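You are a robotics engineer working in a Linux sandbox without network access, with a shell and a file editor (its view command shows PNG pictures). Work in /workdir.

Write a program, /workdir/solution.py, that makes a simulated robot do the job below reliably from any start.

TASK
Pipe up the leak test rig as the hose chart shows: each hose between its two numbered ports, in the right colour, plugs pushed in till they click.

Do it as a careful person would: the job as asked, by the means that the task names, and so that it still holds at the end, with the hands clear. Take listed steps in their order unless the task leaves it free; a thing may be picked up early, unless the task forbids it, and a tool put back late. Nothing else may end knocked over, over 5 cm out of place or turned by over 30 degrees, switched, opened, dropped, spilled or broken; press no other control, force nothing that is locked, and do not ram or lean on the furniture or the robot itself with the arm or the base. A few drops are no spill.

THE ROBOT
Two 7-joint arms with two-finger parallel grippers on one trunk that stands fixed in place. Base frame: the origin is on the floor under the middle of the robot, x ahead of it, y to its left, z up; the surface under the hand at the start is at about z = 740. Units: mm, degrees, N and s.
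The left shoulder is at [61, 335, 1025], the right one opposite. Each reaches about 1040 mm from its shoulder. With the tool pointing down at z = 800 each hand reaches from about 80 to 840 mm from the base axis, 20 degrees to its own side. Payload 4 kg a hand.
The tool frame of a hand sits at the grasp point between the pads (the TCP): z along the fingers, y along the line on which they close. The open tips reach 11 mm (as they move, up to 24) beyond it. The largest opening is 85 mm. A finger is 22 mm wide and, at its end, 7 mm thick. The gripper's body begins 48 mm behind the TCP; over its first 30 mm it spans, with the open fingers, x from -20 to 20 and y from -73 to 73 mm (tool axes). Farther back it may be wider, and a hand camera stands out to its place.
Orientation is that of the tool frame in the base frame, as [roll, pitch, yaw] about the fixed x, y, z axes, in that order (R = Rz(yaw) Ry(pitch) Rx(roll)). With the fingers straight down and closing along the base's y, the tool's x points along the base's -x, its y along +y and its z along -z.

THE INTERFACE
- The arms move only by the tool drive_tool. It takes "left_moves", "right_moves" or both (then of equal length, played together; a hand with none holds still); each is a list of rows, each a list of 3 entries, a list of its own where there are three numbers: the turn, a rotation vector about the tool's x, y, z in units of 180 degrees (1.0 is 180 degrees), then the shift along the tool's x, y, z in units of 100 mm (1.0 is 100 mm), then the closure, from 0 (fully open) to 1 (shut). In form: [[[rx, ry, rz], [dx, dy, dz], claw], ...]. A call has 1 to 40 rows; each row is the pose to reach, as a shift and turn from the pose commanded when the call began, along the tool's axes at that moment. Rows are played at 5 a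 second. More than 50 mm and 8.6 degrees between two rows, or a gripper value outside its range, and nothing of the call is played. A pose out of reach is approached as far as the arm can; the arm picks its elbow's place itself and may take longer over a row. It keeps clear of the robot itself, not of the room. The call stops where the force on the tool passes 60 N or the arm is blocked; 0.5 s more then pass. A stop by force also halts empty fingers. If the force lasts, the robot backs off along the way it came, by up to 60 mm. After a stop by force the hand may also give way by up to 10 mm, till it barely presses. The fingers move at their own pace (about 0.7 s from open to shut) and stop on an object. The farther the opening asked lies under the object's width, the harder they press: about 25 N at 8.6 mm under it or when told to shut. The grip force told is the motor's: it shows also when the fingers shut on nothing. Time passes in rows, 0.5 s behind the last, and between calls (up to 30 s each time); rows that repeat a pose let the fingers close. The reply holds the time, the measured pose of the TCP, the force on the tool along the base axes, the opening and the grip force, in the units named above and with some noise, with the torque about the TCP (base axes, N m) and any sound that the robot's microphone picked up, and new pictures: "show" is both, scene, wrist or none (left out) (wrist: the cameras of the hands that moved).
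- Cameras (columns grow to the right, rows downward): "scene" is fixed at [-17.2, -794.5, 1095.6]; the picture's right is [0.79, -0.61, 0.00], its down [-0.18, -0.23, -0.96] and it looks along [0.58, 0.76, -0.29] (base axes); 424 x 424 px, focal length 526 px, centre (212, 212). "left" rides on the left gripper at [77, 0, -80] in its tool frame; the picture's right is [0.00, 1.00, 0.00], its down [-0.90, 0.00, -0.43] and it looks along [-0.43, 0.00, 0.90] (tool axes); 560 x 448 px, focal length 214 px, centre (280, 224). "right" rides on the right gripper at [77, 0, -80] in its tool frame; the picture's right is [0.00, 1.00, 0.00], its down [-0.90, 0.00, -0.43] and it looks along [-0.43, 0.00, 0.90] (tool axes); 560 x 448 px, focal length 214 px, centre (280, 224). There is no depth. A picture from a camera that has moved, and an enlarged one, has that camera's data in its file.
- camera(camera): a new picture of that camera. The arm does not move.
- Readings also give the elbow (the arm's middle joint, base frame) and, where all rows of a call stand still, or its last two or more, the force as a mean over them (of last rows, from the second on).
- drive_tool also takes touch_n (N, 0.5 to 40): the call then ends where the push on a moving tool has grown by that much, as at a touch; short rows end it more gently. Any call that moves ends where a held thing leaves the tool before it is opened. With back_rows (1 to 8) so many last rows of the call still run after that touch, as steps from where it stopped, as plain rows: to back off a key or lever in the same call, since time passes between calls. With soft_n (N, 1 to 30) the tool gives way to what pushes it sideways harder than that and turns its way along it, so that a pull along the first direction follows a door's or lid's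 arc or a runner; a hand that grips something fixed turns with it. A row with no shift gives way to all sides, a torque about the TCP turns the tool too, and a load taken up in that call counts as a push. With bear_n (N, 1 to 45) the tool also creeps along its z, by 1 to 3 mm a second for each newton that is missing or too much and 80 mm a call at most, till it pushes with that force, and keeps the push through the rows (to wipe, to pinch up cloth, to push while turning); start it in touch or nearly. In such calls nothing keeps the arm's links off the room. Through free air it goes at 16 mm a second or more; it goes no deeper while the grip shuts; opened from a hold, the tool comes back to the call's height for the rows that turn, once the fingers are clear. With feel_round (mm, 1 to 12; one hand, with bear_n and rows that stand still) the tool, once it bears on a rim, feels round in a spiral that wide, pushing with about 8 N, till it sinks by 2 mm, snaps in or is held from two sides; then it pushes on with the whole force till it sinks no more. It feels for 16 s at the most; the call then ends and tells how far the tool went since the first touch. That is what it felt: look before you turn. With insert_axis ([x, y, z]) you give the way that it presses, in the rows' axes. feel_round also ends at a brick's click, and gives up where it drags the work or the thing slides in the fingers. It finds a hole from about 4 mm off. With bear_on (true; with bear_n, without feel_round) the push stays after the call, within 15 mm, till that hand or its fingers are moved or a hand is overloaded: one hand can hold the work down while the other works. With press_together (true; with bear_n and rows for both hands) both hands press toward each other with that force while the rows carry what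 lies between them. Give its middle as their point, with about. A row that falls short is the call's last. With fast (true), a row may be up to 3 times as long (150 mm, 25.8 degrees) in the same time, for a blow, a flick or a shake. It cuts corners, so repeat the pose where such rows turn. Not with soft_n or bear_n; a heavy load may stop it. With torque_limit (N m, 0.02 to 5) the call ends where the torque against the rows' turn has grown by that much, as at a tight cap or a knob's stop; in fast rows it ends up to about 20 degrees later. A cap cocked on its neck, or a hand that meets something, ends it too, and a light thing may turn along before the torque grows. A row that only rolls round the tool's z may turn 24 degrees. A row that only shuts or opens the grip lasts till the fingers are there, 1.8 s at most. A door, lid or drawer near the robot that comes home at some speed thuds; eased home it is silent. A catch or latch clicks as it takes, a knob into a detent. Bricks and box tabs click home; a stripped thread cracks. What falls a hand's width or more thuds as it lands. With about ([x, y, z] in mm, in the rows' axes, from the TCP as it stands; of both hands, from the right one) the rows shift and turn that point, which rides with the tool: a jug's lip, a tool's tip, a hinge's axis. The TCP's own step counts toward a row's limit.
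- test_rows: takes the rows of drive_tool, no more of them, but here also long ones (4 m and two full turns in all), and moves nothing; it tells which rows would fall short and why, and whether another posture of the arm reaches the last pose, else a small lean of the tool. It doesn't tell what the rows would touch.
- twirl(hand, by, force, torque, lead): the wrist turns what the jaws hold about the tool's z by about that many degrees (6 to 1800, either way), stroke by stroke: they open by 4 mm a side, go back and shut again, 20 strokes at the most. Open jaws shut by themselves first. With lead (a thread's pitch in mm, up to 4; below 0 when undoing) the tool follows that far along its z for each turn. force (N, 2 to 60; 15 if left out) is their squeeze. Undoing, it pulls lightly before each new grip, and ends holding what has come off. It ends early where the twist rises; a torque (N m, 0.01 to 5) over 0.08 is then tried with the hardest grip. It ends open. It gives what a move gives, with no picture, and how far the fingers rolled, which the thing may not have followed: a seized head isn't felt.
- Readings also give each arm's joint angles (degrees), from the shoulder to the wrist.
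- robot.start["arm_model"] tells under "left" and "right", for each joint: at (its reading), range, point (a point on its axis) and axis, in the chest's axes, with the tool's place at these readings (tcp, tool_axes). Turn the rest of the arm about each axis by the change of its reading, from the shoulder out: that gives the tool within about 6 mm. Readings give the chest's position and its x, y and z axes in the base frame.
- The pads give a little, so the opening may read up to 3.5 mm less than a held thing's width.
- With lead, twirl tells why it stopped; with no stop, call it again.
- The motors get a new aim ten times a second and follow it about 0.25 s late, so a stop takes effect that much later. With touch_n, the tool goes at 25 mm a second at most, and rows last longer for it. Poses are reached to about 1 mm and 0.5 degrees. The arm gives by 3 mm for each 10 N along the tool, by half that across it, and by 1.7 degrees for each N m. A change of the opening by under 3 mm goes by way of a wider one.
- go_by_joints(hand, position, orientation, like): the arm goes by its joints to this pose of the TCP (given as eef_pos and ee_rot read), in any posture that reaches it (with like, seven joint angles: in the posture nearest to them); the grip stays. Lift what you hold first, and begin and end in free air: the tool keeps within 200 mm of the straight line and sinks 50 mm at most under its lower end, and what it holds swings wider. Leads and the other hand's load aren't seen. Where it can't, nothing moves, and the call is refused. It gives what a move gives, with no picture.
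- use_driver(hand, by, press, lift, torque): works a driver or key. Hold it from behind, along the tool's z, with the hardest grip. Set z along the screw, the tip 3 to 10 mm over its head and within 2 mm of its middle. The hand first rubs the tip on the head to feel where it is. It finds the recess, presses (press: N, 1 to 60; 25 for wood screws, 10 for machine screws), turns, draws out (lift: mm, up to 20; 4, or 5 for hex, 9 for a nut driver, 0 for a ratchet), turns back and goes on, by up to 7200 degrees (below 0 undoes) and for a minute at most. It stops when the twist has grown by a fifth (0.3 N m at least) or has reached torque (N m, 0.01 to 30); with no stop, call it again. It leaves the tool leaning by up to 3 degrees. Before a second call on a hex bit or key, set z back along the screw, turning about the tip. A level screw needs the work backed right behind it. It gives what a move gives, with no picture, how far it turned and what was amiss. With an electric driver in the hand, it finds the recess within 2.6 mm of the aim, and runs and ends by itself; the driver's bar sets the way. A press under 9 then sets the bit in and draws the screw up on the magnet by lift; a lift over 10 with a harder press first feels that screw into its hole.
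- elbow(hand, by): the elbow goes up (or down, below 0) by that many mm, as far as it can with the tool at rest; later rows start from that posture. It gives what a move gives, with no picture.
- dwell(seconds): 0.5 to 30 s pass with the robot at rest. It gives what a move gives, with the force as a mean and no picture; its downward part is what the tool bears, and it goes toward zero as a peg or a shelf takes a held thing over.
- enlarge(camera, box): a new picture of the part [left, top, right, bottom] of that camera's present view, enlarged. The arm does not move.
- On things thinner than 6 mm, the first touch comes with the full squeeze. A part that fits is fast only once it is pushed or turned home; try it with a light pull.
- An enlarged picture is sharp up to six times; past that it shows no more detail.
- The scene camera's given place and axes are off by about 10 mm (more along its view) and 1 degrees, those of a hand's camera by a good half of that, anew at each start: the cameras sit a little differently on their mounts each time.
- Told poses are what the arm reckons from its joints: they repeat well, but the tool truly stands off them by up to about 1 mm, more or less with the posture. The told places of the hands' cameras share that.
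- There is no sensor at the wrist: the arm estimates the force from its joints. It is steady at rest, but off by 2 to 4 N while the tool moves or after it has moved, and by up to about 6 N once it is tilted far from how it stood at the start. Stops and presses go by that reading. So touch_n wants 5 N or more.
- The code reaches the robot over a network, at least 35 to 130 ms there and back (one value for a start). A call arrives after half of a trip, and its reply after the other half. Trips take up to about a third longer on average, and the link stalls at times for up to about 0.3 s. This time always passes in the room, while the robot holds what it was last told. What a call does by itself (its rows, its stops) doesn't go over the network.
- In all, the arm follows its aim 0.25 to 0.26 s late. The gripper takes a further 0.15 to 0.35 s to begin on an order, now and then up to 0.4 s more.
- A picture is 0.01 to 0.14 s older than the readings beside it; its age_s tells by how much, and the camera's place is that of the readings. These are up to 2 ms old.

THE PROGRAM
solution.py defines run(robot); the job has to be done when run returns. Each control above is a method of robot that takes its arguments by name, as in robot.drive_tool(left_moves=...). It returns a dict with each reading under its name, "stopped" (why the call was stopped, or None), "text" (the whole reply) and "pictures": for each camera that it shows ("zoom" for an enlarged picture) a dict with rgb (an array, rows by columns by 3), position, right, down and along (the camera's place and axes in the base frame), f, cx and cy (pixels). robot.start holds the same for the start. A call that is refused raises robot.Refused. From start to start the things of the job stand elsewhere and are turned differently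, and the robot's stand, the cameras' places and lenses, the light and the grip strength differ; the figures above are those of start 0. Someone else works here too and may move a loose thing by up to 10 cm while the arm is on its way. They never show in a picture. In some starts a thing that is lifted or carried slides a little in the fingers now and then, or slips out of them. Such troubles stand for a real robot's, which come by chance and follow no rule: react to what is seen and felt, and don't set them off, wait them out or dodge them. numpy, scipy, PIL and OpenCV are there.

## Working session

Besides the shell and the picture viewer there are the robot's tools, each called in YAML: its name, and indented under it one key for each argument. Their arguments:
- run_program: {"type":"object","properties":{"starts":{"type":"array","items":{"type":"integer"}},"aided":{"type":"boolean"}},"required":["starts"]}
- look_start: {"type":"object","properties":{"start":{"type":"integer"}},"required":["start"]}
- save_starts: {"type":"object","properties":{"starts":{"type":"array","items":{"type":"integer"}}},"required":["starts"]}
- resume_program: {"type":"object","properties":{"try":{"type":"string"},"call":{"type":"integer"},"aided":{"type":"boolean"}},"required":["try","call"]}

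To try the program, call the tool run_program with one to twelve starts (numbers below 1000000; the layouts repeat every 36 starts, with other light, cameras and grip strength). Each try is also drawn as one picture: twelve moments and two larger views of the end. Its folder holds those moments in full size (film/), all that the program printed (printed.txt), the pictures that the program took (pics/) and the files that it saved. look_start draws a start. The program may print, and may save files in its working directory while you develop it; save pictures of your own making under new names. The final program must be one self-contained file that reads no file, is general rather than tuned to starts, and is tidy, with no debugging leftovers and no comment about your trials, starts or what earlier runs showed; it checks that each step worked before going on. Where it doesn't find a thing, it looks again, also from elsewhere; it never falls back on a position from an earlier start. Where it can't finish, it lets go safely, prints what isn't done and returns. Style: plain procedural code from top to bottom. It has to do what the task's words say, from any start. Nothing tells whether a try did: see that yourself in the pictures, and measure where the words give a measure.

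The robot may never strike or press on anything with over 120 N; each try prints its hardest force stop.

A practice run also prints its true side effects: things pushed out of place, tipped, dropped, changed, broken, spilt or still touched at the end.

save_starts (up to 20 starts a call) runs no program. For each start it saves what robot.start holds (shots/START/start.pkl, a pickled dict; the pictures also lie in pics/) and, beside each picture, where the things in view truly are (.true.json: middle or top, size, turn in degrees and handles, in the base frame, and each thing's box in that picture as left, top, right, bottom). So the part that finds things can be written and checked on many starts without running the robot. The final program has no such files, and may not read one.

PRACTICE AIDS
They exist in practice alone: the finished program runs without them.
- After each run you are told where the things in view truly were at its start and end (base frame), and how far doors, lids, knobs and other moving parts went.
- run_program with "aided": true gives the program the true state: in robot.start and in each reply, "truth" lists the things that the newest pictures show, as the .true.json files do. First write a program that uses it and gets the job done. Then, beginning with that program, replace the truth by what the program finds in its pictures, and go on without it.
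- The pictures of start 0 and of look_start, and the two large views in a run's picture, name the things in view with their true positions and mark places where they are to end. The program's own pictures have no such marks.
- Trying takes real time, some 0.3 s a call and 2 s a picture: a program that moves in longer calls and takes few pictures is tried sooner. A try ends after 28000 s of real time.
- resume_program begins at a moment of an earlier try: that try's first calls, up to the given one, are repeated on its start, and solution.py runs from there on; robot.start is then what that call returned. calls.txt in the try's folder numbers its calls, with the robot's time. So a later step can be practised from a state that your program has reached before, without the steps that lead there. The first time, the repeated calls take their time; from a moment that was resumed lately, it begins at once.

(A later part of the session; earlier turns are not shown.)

run_program:
  starts: [805450,158041,28819,522661,445832,376652,36876,710174,311647,368129,507191,781566]

```text
start 805450: the program ran to its end; ended at 1330 s after 1051 calls; force stops 0; side effects: none; picture: runs/034_start805450/film.png
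truly, at the start (base frame, mm): yellow hose middle [469.0, 379.0, 744.0]; yellow hose plug middle [583.0, 371.0, 748.0], turned -106.0 degrees; yellow hose plug middle [570.0, 326.0, 748.0], turned -106.0 degrees; yellow hose middle [499.0, 197.0, 746.0]; yellow hose plug middle [596.0, 141.0, 748.0], turned -130.0 degrees; yellow hose plug middle [585.0, 125.0, 748.0], turned -120.0 degrees; blue hose middle [509.0, 242.0, 746.0]; blue hose plug middle [616.0, 270.0, 748.0], turned -86.0 degrees; blue hose plug middle [621.0, 244.0, 748.0], turned -79.0 degrees; blue hose middle [467.0, 52.0, 744.0]; blue hose plug middle [578.0, 77.0, 748.0], turned -89.0 degrees; blue hose plug middle [579.0, 31.0, 748.0], turned -89.0 degrees; blue hose middle [447.0, -126.0, 744.0]; blue hose plug middle [560.0, -134.0, 748.0], turned -106.0 degrees; blue hose plug middle [548.0, -178.0, 748.0], turned -105.0 degrees; red hose middle [530.0, -100.0, 744.0]
truly, at the end (base frame, mm): yellow hose middle [570.0, 288.0, 757.0]; yellow hose plug middle [680.0, 333.0, 770.0], turned -90.0 degrees; yellow hose plug middle [680.0, 244.0, 770.0], turned -90.0 degrees; yellow hose middle [570.0, 246.0, 759.0]; yellow hose plug middle [680.0, 290.0, 770.0], turned -90.0 degrees; yellow hose plug middle [680.0, 202.0, 770.0], turned -90.0 degrees; blue hose middle [570.0, 68.0, 759.0]; blue hose plug middle [680.0, 112.0, 770.0], turned -90.0 degrees; blue hose middle [577.0, 71.0, 756.0]; blue hose plug middle [680.0, 159.0, 770.0], turned -89.0 degrees; blue hose plug middle [680.0, -18.0, 770.0], turned -92.0 degrees; blue hose middle [572.0, 1.0, 761.0]; blue hose plug middle [680.0, -65.0, 770.0], turned -91.0 degrees; red hose middle [583.0, -187.0, 762.0]; red hose plug middle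 [678.0, -155.0, 770.0], turned -88.0 degrees; red hose plug middle [678.0, -285.0, 770.0], turned -92.0 degrees
A red hose was not carried all the way; looking again.
A red hose was not gripped; looking again.
A red hose was not carried all the way; looking again.
A red hose was not gripped; looking again.
All hoses are plugged in as the chart shows.

start 158041: the program ran to its end; ended at 1026 s after 809 calls; force stops 0; side effects: none; picture: runs/034_start158041/film.png
truly, at the start (base frame, mm): yellow hose middle [388.0, 253.0, 744.0]; yellow hose plug middle [488.0, 306.0, 748.0], turned -74.0 degrees; yellow hose plug middle [501.0, 262.0, 748.0], turned -74.0 degrees; yellow hose middle [423.0, 154.0, 744.0]; yellow hose plug middle [528.0, 112.0, 748.0], turned -124.0 degrees; yellow hose plug middle [503.0, 73.0, 748.0], turned -124.0 degrees; blue hose middle [467.0, 272.0, 754.0]; blue hose plug middle [575.0, 249.0, 748.0], turned -112.0 degrees; blue hose plug middle [558.0, 206.0, 748.0], turned -111.0 degrees; blue hose middle [474.0, 30.0, 744.0]; blue hose plug middle [586.0, 61.0, 748.0], turned -93.0 degrees; blue hose plug middle [584.0, 15.0, 748.0], turned -93.0 degrees; blue hose middle [485.0, -240.0, 744.0]; blue hose plug middle [585.0, -186.0, 748.0], turned -74.0 degrees; blue hose plug middle [599.0, -230.0, 748.0], turned -74.0 degrees; red hose middle [438.0, -70.0, 744.0]
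truly, at the end (base frame, mm): yellow hose middle [520.0, 238.0, 757.0]; yellow hose plug middle [630.0, 283.0, 770.0], turned -90.0 degrees; yellow hose plug middle [630.0, 194.0, 770.0], turned -90.0 degrees; yellow hose middle [520.0, 197.0, 759.0]; yellow hose plug middle [630.0, 241.0, 770.0], turned -90.0 degrees; yellow hose plug middle [630.0, 152.0, 770.0], turned -90.0 degrees; blue hose middle [521.0, 13.0, 761.0]; blue hose plug middle [630.0, -26.0, 770.0], turned 90.0 degrees; blue hose plug middle [630.0, 63.0, 770.0], turned 90.0 degrees; blue hose middle [528.0, 15.0, 756.0]; blue hose plug middle [630.0, 109.0, 770.0], turned -89.0 degrees; blue hose plug middle [630.0, -68.0, 770.0], turned -92.0 degrees; blue hose middle [522.0, -49.0, 760.0]; blue hose plug middle [630.0, 16.0, 770.0], turned -90.0 degrees; blue hose plug middle [630.0, -115.0, 770.0], turned -90.0 degrees; red hose middle [522.0, -314.0, 760.0]
No click at port 1; the plug will be gripped afresh.
All hoses are plugged in as the chart shows.

start 28819: the program ran to its end; ended at 952 s after 728 calls; force stops 0; side effects: none; picture: runs/034_start28819/film.png
truly, at the start (base frame, mm): yellow hose middle [477.0, 425.0, 744.0]; yellow hose plug middle [590.0, 430.0, 748.0], turned -99.0 degrees; yellow hose plug middle [583.0, 384.0, 748.0], turned -99.0 degrees; yellow hose middle [493.0, 249.0, 747.0]; yellow hose plug middle [591.0, 182.0, 748.0], turned -138.0 degrees; yellow hose plug middle [524.0, 134.0, 753.0], turned -151.0 degrees; blue hose middle [552.0, 287.0, 747.0]; blue hose plug middle [657.0, 325.0, 748.0], turned -80.0 degrees; blue hose plug middle [661.0, 304.0, 748.0], turned -71.0 degrees; blue hose middle [581.0, 180.0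, 744.0]; blue hose plug middle [688.0, 232.0, 748.0], turned -77.0 degrees; blue hose plug middle [694.0, 139.0, 748.0], turned -98.0 degrees; blue hose middle [548.0, -54.0, 744.0]; blue hose plug middle [657.0, -84.0, 748.0], turned -117.0 degrees; blue hose plug middle [637.0, -125.0, 748.0], turned -117.0 degrees; red hose middle [551.0, 94.0, 744.0]
truly, at the end (base frame, mm): yellow hose middle [619.0, 338.0, 756.0]; yellow hose plug middle [728.0, 383.0, 770.0], turned -90.0 degrees; yellow hose plug middle [730.0, 294.0, 770.0], turned -90.0 degrees; yellow hose middle [620.0, 297.0, 759.0]; yellow hose plug middle [730.0, 341.0, 770.0], turned -90.0 degrees; yellow hose plug middle [730.0, 252.0, 770.0], turned -90.0 degrees; blue hose middle [622.0, 51.0, 761.0]; blue hose plug middle [730.0, 116.0, 770.0], turned -90.0 degrees; blue hose plug middle [730.0, -15.0, 770.0], turned -90.0 degrees; blue hose middle [627.0, 120.0, 756.0]; blue hose plug middle [730.0, 209.0, 770.0], turned -89.0 degrees; blue hose plug middle [730.0, 32.0, 770.0], turned -91.0 degrees; blue hose middle [620.0, 119.0, 758.0]; blue hose plug middle [730.0, 163.0, 770.0], turned -90.0 degrees; blue hose plug middle [730.0, 74.0, 770.0], turned -90.0 degrees; red hose middle [622.0, -170.0, 757.0]
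All hoses are plugged in as the chart shows.

start 522661: the program ran to its end; ended at 933 s after 718 calls; force stops 0; side effects: none; picture: runs/034_start522661/film.png
truly, at the start (base frame, mm): yellow hose middle [472.0, 426.0, 744.0]; yellow hose plug middle [584.0, 410.0, 748.0], turned -110.0 degrees; yellow hose plug middle [569.0, 367.0, 748.0], turned -110.0 degrees; yellow hose middle [507.0, 215.0, 744.0]; yellow hose plug middle [620.0, 227.0, 748.0], turned -95.0 degrees; yellow hose plug middle [616.0, 181.0, 748.0], turned -95.0 degrees; blue hose middle [528.0, 333.0, 744.0]; blue hose plug middle [641.0, 341.0, 748.0], turned -98.0 degrees; blue hose plug middle [635.0, 295.0, 748.0], turned -98.0 degrees; blue hose middle [451.0, 93.0, 748.0]; blue hose plug middle [559.0, 127.0, 749.0], turned -85.0 degrees; blue hose plug middle [565.0, 80.0, 749.0], turned -85.0 degrees; blue hose middle [514.0, -77.0, 744.0]; blue hose plug middle [625.0, -52.0, 748.0], turned -89.0 degrees; blue hose plug middle [626.0, -98.0, 748.0], turned -89.0 degrees; red hose middle [530.0, 78.0, 744.0]
truly, at the end (base frame, mm): yellow hose middle [570.0, 338.0, 756.0]; yellow hose plug middle [680.0, 382.0, 769.0], turned -89.0 degrees; yellow hose plug middle [680.0, 294.0, 769.0], turned -91.0 degrees; yellow hose middle [570.0, 297.0, 758.0]; yellow hose plug middle [680.0, 340.0, 770.0], turned -90.0 degrees; yellow hose plug middle [680.0, 252.0, 770.0], turned -91.0 degrees; blue hose middle [577.0, 120.0, 756.0]; blue hose plug middle [680.0, 209.0, 770.0], turned -89.0 degrees; blue hose plug middle [680.0, 32.0, 770.0], turned -91.0 degrees; blue hose middle [570.0, 118.0, 758.0]; blue hose plug middle [680.0, 162.0, 770.0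], turned -90.0 degrees; blue hose plug middle [680.0, 74.0, 770.0], turned -90.0 degrees; blue hose middle [572.0, 51.0, 760.0]; blue hose plug middle [680.0, 115.0, 770.0], turned -90.0 degrees; blue hose plug middle [680.0, -15.0, 770.0], turned -90.0 degrees; red hose middle [572.0, -214.0, 760.0]
All hoses are plugged in as the chart shows.

start 445832: the program ran to its end; ended at 893 s after 716 calls; force stops 0; side effects: none; picture: runs/034_start445832/film.png
truly, at the start (base frame, mm): yellow hose middle [572.0, 372.0, 744.0]; yellow hose plug middle [668.0, 436.0, 748.0], turned -69.0 degrees; yellow hose plug middle [689.0, 374.0, 748.0], turned -76.0 degrees; yellow hose middle [509.0, 209.0, 744.0]; yellow hose plug middle [623.0, 218.0, 748.0], turned -97.0 degrees; yellow hose plug middle [617.0, 173.0, 748.0], turned -97.0 degrees; blue hose middle [528.0, 344.0, 746.0]; blue hose plug middle [638.0, 385.0, 748.0], turned -82.0 degrees; blue hose plug middle [640.0, 302.0, 748.0], turned -98.0 degrees; blue hose middle [535.0, 122.0, 744.0]; blue hose plug middle [648.0, 114.0, 748.0], turned -106.0 degrees; blue hose plug middle [635.0, 70.0, 748.0], turned -106.0 degrees; blue hose middle [487.0, -82.0, 746.0]; blue hose plug middle [572.0, -150.0, 749.0], turned -136.0 degrees; blue hose plug middle [587.0, -126.0, 748.0], turned -107.0 degrees; red hose middle [598.0, -22.0, 744.0]
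truly, at the end (base frame, mm): yellow hose middle [620.0, 339.0, 757.0]; yellow hose plug middle [730.0, 383.0, 770.0], turned -90.0 degrees; yellow hose plug middle [730.0, 294.0, 770.0], turned -90.0 degrees; yellow hose middle [619.0, 297.0, 760.0]; yellow hose plug middle [730.0, 341.0, 770.0], turned -90.0 degrees; yellow hose plug middle [730.0, 252.0, 770.0], turned -90.0 degrees; blue hose middle [620.0, 118.0, 759.0]; blue hose plug middle [730.0, 163.0, 770.0], turned -90.0 degrees; blue hose plug middle [730.0, 74.0, 770.0], turned -90.0 degrees; blue hose middle [627.0, 121.0, 756.0]; blue hose plug middle [730.0, 209.0, 770.0], turned -89.0 degrees; blue hose plug middle [730.0, 32.0, 770.0], turned -91.0 degrees; blue hose middle [622.0, 51.0, 761.0]; blue hose plug middle [730.0, 116.0, 770.0], turned -90.0 degrees; blue hose plug middle [730.0, -15.0, 770.0], turned -90.0 degrees; red hose middle [622.0, -214.0, 761.0]
All hoses are plugged in as the chart shows.

start 376652: the program ran to its end; ended at 854 s after 682 calls; force stops 0; side effects: none; picture: runs/034_start376652/film.png
truly, at the start (base frame, mm): yellow hose middle [491.0, 397.0, 744.0]; yellow hose plug middle [605.0, 394.0, 748.0], turned -103.0 degrees; yellow hose plug middle [594.0, 349.0, 748.0], turned -103.0 degrees; yellow hose middle [444.0, 173.0, 746.0]; yellow hose plug middle [555.0, 148.0, 754.0], turned -114.0 degrees; yellow hose plug middle [536.0, 105.0, 748.0], turned -115.0 degrees; blue hose middle [534.0, 172.0, 744.0]; blue hose plug middle [639.0, 215.0, 748.0], turned -82.0 degrees; blue hose plug middle [650.0, 160.0, 748.0], turned -84.0 degrees; blue hose middle [523.0, 66.0, 744.0]; blue hose plug middle [636.0, 77.0, 748.0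], turned -96.0 degrees; blue hose plug middle [632.0, 32.0, 748.0], turned -96.0 degrees; blue hose middle [459.0, -138.0, 744.0]; blue hose plug middle [573.0, -134.0, 748.0], turned -100.0 degrees; blue hose plug middle [565.0, -179.0, 748.0], turned -100.0 degrees; red hose middle [460.0, -70.0, 744.0]
truly, at the end (base frame, mm): yellow hose middle [570.0, 288.0, 757.0]; yellow hose plug middle [680.0, 333.0, 770.0], turned -90.0 degrees; yellow hose plug middle [680.0, 244.0, 770.0], turned -90.0 degrees; yellow hose middle [569.0, 246.0, 759.0]; yellow hose plug middle [680.0, 291.0, 770.0], turned -90.0 degrees; yellow hose plug middle [680.0, 202.0, 770.0], turned -90.0 degrees; blue hose middle [570.0, 69.0, 759.0]; blue hose plug middle [680.0, 113.0, 770.0], turned -90.0 degrees; blue hose plug middle [680.0, 24.0, 770.0], turned -90.0 degrees; blue hose middle [577.0, 71.0, 756.0]; blue hose plug middle [680.0, 159.0, 770.0], turned -88.0 degrees; blue hose plug middle [680.0, -18.0, 770.0], turned -91.0 degrees; blue hose middle [572.0, 1.0, 762.0]; blue hose plug middle [680.0, 66.0, 770.0], turned -90.0 degrees; blue hose plug middle [680.0, -65.0, 770.0], turned -91.0 degrees; red hose middle [572.0, -264.0, 761.0]
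All hoses are plugged in as the chart shows.

start 36876: the program ran to its end; ended at 958 s after 751 calls; force stops 0; side effects: none; picture: runs/034_start36876/film.png
truly, at the start (base frame, mm): yellow hose middle [458.0, 207.0, 748.0]; yellow hose plug middle [515.0, 304.0, 748.0], turned -41.0 degrees; yellow hose plug middle [537.0, 285.0, 748.0], turned -34.0 degrees; yellow hose middle [426.0, 91.0, 744.0]; yellow hose plug middle [540.0, 87.0, 748.0], turned -104.0 degrees; yellow hose plug middle [529.0, 42.0, 748.0], turned -104.0 degrees; blue hose middle [453.0, 158.0, 747.0]; blue hose plug middle [556.0, 126.0, 749.0], turned -117.0 degrees; blue hose plug middle [563.0, 150.0, 748.0], turned -86.0 degrees; blue hose middle [477.0, -56.0, 744.0]; blue hose plug middle [590.0, -44.0, 748.0], turned -96.0 degrees; blue hose plug middle [586.0, -90.0, 748.0], turned -96.0 degrees; blue hose middle [457.0, -262.0, 744.0]; blue hose plug middle [570.0, -245.0, 748.0], turned -93.0 degrees; blue hose plug middle [567.0, -291.0, 748.0], turned -93.0 degrees; red hose middle [402.0, -108.0, 744.0]
truly, at the end (base frame, mm): yellow hose middle [520.0, 146.0, 763.0]; yellow hose plug middle [630.0, 102.0, 770.0], turned 90.0 degrees; yellow hose plug middle [630.0, 191.0, 770.0], turned 90.0 degrees; yellow hose middle [520.0, 189.0, 757.0]; yellow hose plug middle [630.0, 233.0, 770.0], turned -90.0 degrees; yellow hose plug middle [630.0, 144.0, 770.0], turned -90.0 degrees; blue hose middle [520.0, -32.0, 759.0]; blue hose plug middle [630.0, 13.0, 770.0], turned -90.0 degrees; blue hose plug middle [630.0, -76.0, 770.0], turned -91.0 degrees; blue hose middle [527.0, -30.0, 756.0]; blue hose plug middle [630.0, 59.0, 770.0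], turned -88.0 degrees; blue hose plug middle [630.0, -118.0, 770.0], turned -91.0 degrees; blue hose middle [522.0, -99.0, 762.0]; blue hose plug middle [630.0, -34.0, 770.0], turned -90.0 degrees; blue hose plug middle [630.0, -165.0, 770.0], turned -91.0 degrees; red hose middle [523.0, -364.0, 761.0]
All hoses are plugged in as the chart shows.

start 710174: the program ran to its end; ended at 992 s after 736 calls; force stops 0; side effects: none; picture: runs/034_start710174/film.png
truly, at the start (base frame, mm): yellow hose middle [474.0, 404.0, 744.0]; yellow hose plug middle [587.0, 393.0, 748.0], turned -107.0 degrees; yellow hose plug middle [574.0, 349.0, 748.0], turned -107.0 degrees; yellow hose middle [471.0, 192.0, 744.0]; yellow hose plug middle [585.0, 200.0, 748.0], turned -98.0 degrees; yellow hose plug middle [579.0, 154.0, 748.0], turned -98.0 degrees; blue hose middle [558.0, 189.0, 746.0]; blue hose plug middle [662.0, 212.0, 748.0], turned -77.0 degrees; blue hose plug middle [672.0, 167.0, 748.0], turned -77.0 degrees; blue hose middle [533.0, 75.0, 744.0]; blue hose plug middle [643.0, 103.0, 748.0], turned -87.0 degrees; blue hose plug middle [645.0, 57.0, 748.0], turned -87.0 degrees; blue hose middle [561.0, -55.0, 751.0]; blue hose plug middle [656.0, 2.0, 749.0], turned -67.0 degrees; blue hose plug middle [664.0, -12.0, 748.0], turned -59.0 degrees; red hose middle [587.0, -56.0, 744.0]
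truly, at the end (base frame, mm): yellow hose middle [620.0, 338.0, 757.0]; yellow hose plug middle [730.0, 382.0, 770.0], turned -90.0 degrees; yellow hose plug middle [730.0, 294.0, 770.0], turned -90.0 degrees; yellow hose middle [620.0, 296.0, 759.0]; yellow hose plug middle [730.0, 340.0, 770.0], turned -90.0 degrees; yellow hose plug middle [730.0, 252.0, 770.0], turned -90.0 degrees; blue hose middle [624.0, 63.0, 761.0]; blue hose plug middle [730.0, 115.0, 770.0], turned -89.0 degrees; blue hose plug middle [730.0, -15.0, 770.0], turned -90.0 degrees; blue hose middle [627.0, 121.0, 756.0]; blue hose plug middle [730.0, 209.0, 770.0], turned -89.0 degrees; blue hose plug middle [730.0, 32.0, 770.0], turned -91.0 degrees; blue hose middle [620.0, 119.0, 759.0]; blue hose plug middle [730.0, 162.0, 770.0], turned -90.0 degrees; blue hose plug middle [730.0, 74.0, 770.0], turned -91.0 degrees; red hose middle [623.0, -125.0, 757.0]
All hoses are plugged in as the chart shows.

start 311647: the program ran to its end; ended at 972 s after 751 calls; force stops 0; side effects: none; picture: runs/034_start311647/film.png
truly, at the start (base frame, mm): yellow hose middle [580.0, 368.0, 744.0]; yellow hose plug middle [688.0, 404.0, 748.0], turned -83.0 degrees; yellow hose plug middle [693.0, 358.0, 748.0], turned -83.0 degrees; yellow hose middle [504.0, 235.0, 747.0]; yellow hose plug middle [618.0, 217.0, 748.0], turned -116.0 degrees; yellow hose plug middle [598.0, 176.0, 748.0], turned -116.0 degrees; blue hose middle [451.0, 313.0, 744.0]; blue hose plug middle [562.0, 295.0, 748.0], turned -109.0 degrees; blue hose plug middle [554.0, 277.0, 748.0], turned -97.0 degrees; blue hose middle [572.0, 197.0, 744.0]; blue hose plug middle [679.0, 159.0, 748.0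], turned -121.0 degrees; blue hose plug middle [655.0, 120.0, 748.0], turned -121.0 degrees; blue hose middle [463.0, -28.0, 744.0]; blue hose plug middle [574.0, -2.0, 748.0], turned -89.0 degrees; blue hose plug middle [575.0, -49.0, 748.0], turned -89.0 degrees; red hose middle [577.0, -55.0, 746.0]
truly, at the end (base frame, mm): yellow hose middle [620.0, 338.0, 756.0]; yellow hose plug middle [730.0, 383.0, 770.0], turned -90.0 degrees; yellow hose plug middle [730.0, 294.0, 770.0], turned -90.0 degrees; yellow hose middle [620.0, 289.0, 760.0]; yellow hose plug middle [730.0, 341.0, 770.0], turned -90.0 degrees; yellow hose plug middle [730.0, 252.0, 770.0], turned -90.0 degrees; blue hose middle [627.0, 121.0, 756.0]; blue hose plug middle [730.0, 210.0, 770.0], turned -89.0 degrees; blue hose plug middle [730.0, 32.0, 770.0], turned -91.0 degrees; blue hose middle [622.0, 51.0, 761.0]; blue hose plug middle [730.0, 116.0, 770.0], turned -90.0 degrees; blue hose plug middle [730.0, -15.0, 770.0], turned -90.0 degrees; blue hose middle [620.0, 118.0, 758.0]; blue hose plug middle [730.0, 163.0, 770.0], turned -90.0 degrees; blue hose plug middle [730.0, 74.0, 770.0], turned -90.0 degrees; red hose middle [623.0, -211.0, 759.0]
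A yellow hose was not carried all the way; looking again.
All hoses are plugged in as the chart shows.

start 368129: the program ran to its end; ended at 1171 s after 921 calls; force stops 0; side effects: none; picture: runs/034_start368129/film.png
truly, at the start (base frame, mm): yellow hose middle [486.0, 235.0, 744.0]; yellow hose plug middle [572.0, 310.0, 748.0], turned -60.0 degrees; yellow hose plug middle [594.0, 270.0, 748.0], turned -60.0 degrees; yellow hose middle [532.0, 60.0, 747.0]; yellow hose plug middle [629.0, 113.0, 748.0], turned 124.0 degrees; yellow hose plug middle [639.0, 76.0, 751.0], turned 92.0 degrees; blue hose middle [612.0, 174.0, 747.0]; blue hose plug middle [717.0, 200.0, 748.0], turned 110.0 degrees; blue hose plug middle [717.0, 142.0, 750.0], turned 67.0 degrees; blue hose middle [573.0, -22.0, 744.0]; blue hose plug middle [675.0, 30.0, 748.0], turned -75.0 degrees; blue hose plug middle [687.0, -15.0, 748.0], turned -75.0 degrees; blue hose middle [526.0, -255.0, 760.0]; blue hose plug middle [617.0, -194.0, 747.0], turned -137.0 degrees; blue hose plug middle [629.0, -217.0, 749.0], turned 19.0 degrees; red hose middle [527.0, -95.0, 744.0]
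truly, at the end (base frame, mm): yellow hose middle [620.0, 239.0, 756.0]; yellow hose plug middle [730.0, 283.0, 770.0], turned -90.0 degrees; yellow hose plug middle [730.0, 194.0, 770.0], turned -90.0 degrees; yellow hose middle [620.0, 197.0, 758.0]; yellow hose plug middle [730.0, 241.0, 770.0], turned -90.0 degrees; yellow hose plug middle [730.0, 152.0, 770.0], turned -90.0 degrees; blue hose middle [620.0, 19.0, 758.0]; blue hose plug middle [730.0, 63.0, 770.0], turned -90.0 degrees; blue hose plug middle [730.0, -26.0, 770.0], turned -90.0 degrees; blue hose middle [627.0, 21.0, 756.0]; blue hose plug middle [730.0, 109.0, 770.0], turned -89.0 degrees; blue hose plug middle [730.0, -68.0, 770.0], turned -91.0 degrees; blue hose middle [622.0, -50.0, 762.0]; blue hose plug middle [730.0, -115.0, 770.0], turned 90.0 degrees; blue hose plug middle [730.0, 16.0, 770.0], turned 90.0 degrees; red hose middle [623.0, -225.0, 756.0]
A blue hose was not gripped; looking again.
All hoses are plugged in as the chart shows.

start 507191: the program ran to its end; ended at 896 s after 694 calls; force stops 0; side effects: none; picture: runs/034_start507191/film.png
truly, at the start (base frame, mm): yellow hose middle [515.0, 316.0, 744.0]; yellow hose plug middle [624.0, 347.0, 748.0], turned -86.0 degrees; yellow hose plug middle [628.0, 301.0, 748.0], turned -86.0 degrees; yellow hose middle [483.0, 88.0, 744.0]; yellow hose plug middle [591.0, 126.0, 748.0], turned -83.0 degrees; yellow hose plug middle [597.0, 80.0, 748.0], turned -83.0 degrees; blue hose middle [471.0, 167.0, 744.0]; blue hose plug middle [565.0, 231.0, 748.0], turned -68.0 degrees; blue hose plug middle [583.0, 188.0, 748.0], turned -68.0 degrees; blue hose middle [517.0, -24.0, 744.0]; blue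 hose plug middle [627.0, 6.0, 748.0], turned -87.0 degrees; blue hose plug middle [629.0, -40.0, 748.0], turned -87.0 degrees; blue hose middle [476.0, -228.0, 744.0]; blue hose plug middle [583.0, -189.0, 748.0], turned -82.0 degrees; blue hose plug middle [589.0, -235.0, 748.0], turned -82.0 degrees; red hose middle [501.0, -97.0, 744.0]
truly, at the end (base frame, mm): yellow hose middle [570.0, 238.0, 757.0]; yellow hose plug middle [680.0, 283.0, 770.0], turned -90.0 degrees; yellow hose plug middle [680.0, 194.0, 770.0], turned -90.0 degrees; yellow hose middle [569.0, 196.0, 758.0]; yellow hose plug middle [680.0, 241.0, 770.0], turned -89.0 degrees; yellow hose plug middle [680.0, 152.0, 770.0], turned -91.0 degrees; blue hose middle [570.0, 18.0, 758.0]; blue hose plug middle [680.0, 63.0, 770.0], turned -90.0 degrees; blue hose plug middle [680.0, -26.0, 770.0], turned -90.0 degrees; blue hose middle [577.0, 21.0, 756.0]; blue hose plug middle [680.0, 109.0, 770.0], turned -89.0 degrees; blue hose plug middle [680.0, -68.0, 770.0], turned -91.0 degrees; blue hose middle [572.0, -49.0, 762.0]; blue hose plug middle [680.0, 16.0, 770.0], turned -90.0 degrees; blue hose plug middle [680.0, -115.0, 770.0], turned -90.0 degrees; red hose middle [572.0, -314.0, 760.0]
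All hoses are plugged in as the chart shows.

start 781566: the program ran to its end; ended at 858 s after 692 calls; force stops 0; side effects: none; picture: runs/034_start781566/film.png
truly, at the start (base frame, mm): yellow hose middle [421.0, 379.0, 744.0]; yellow hose plug middle [535.0, 367.0, 748.0], turned -108.0 degrees; yellow hose plug middle [520.0, 323.0, 748.0], turned -108.0 degrees; yellow hose middle [452.0, 133.0, 744.0]; yellow hose plug middle [562.0, 163.0, 748.0], turned -87.0 degrees; yellow hose plug middle [565.0, 117.0, 748.0], turned -87.0 degrees; blue hose middle [488.0, 224.0, 744.0]; blue hose plug middle [598.0, 255.0, 748.0], turned -86.0 degrees; blue hose plug middle [601.0, 209.0, 748.0], turned -86.0 degrees; blue hose middle [455.0, 56.0, 744.0]; blue hose plug middle [568.0, 59.0, 748.0], turned -100.0 degrees; blue hose plug middle [560.0, 14.0, 748.0], turned -100.0 degrees; blue hose middle [455.0, -175.0, 744.0]; blue hose plug middle [557.0, -126.0, 748.0], turned -76.0 degrees; blue hose plug middle [568.0, -171.0, 748.0], turned -76.0 degrees; red hose middle [533.0, -6.0, 744.0]
truly, at the end (base frame, mm): yellow hose middle [570.0, 288.0, 757.0]; yellow hose plug middle [680.0, 332.0, 770.0], turned -90.0 degrees; yellow hose plug middle [680.0, 244.0, 770.0], turned -90.0 degrees; yellow hose middle [570.0, 247.0, 759.0]; yellow hose plug middle [680.0, 291.0, 770.0], turned -90.0 degrees; yellow hose plug middle [680.0, 202.0, 770.0], turned -90.0 degrees; blue hose middle [570.0, 68.0, 759.0]; blue hose plug middle [680.0, 112.0, 770.0], turned -90.0 degrees; blue hose plug middle [680.0, 24.0, 770.0], turned -90.0 degrees; blue hose middle [577.0, 71.0, 756.0]; blue hose plug middle [680.0, 159.0, 770.0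], turned -89.0 degrees; blue hose plug middle [680.0, -18.0, 770.0], turned -91.0 degrees; blue hose middle [572.0, 1.0, 762.0]; blue hose plug middle [680.0, 65.0, 770.0], turned -90.0 degrees; blue hose plug middle [680.0, -65.0, 770.0], turned -90.0 degrees; red hose middle [577.0, -281.0, 761.0]
All hoses are plugged in as the chart shows.
```

```bash
cd /workdir; md5sum solution.py; wc -l solution.py; ls runs | tail -15; ls runs/034_start805450; ls runs/034_start805450/film; ls runs/034_start805450/pics | tail -20; cat runs/034_start805450/printed.txt
```

```text
dbc4fe96a8411a54c0003a3ec6d824d5  solution.py
1551 solution.py
033_start244
033_start246
033_start249
034_start158041
034_start28819
034_start311647
034_start368129
034_start36876
034_start376652
034_start445832
034_start507191
034_start522661
034_start710174
034_start781566
034_start805450
calls.txt
film
film.png
pics
printed.txt
solution.py
00_0s.png
01_51s.png
02_106s.png
03_154s.png
04_223s.png
05_307s.png
06_478s.png
07_661s.png
08_823s.png
09_963s.png
10_1191s.png
11_1330s.png
979_zoom.json
979_zoom.png
987_left.json
987_left.png
988_right.json
988_right.png
990_left.json
990_left.png
991_right.json
991_right.png
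993_left.json
993_left.png
994_right.json
994_right.png
996_left.json
996_left.png
997_right.json
997_right.png
999_left.json
999_left.png
A red hose was not carried all the way; looking again.
A red hose was not gripped; looking again.
A red hose was not carried all the way; looking again.
A red hose was not gripped; looking again.
All hoses are plugged in as the chart shows.
```

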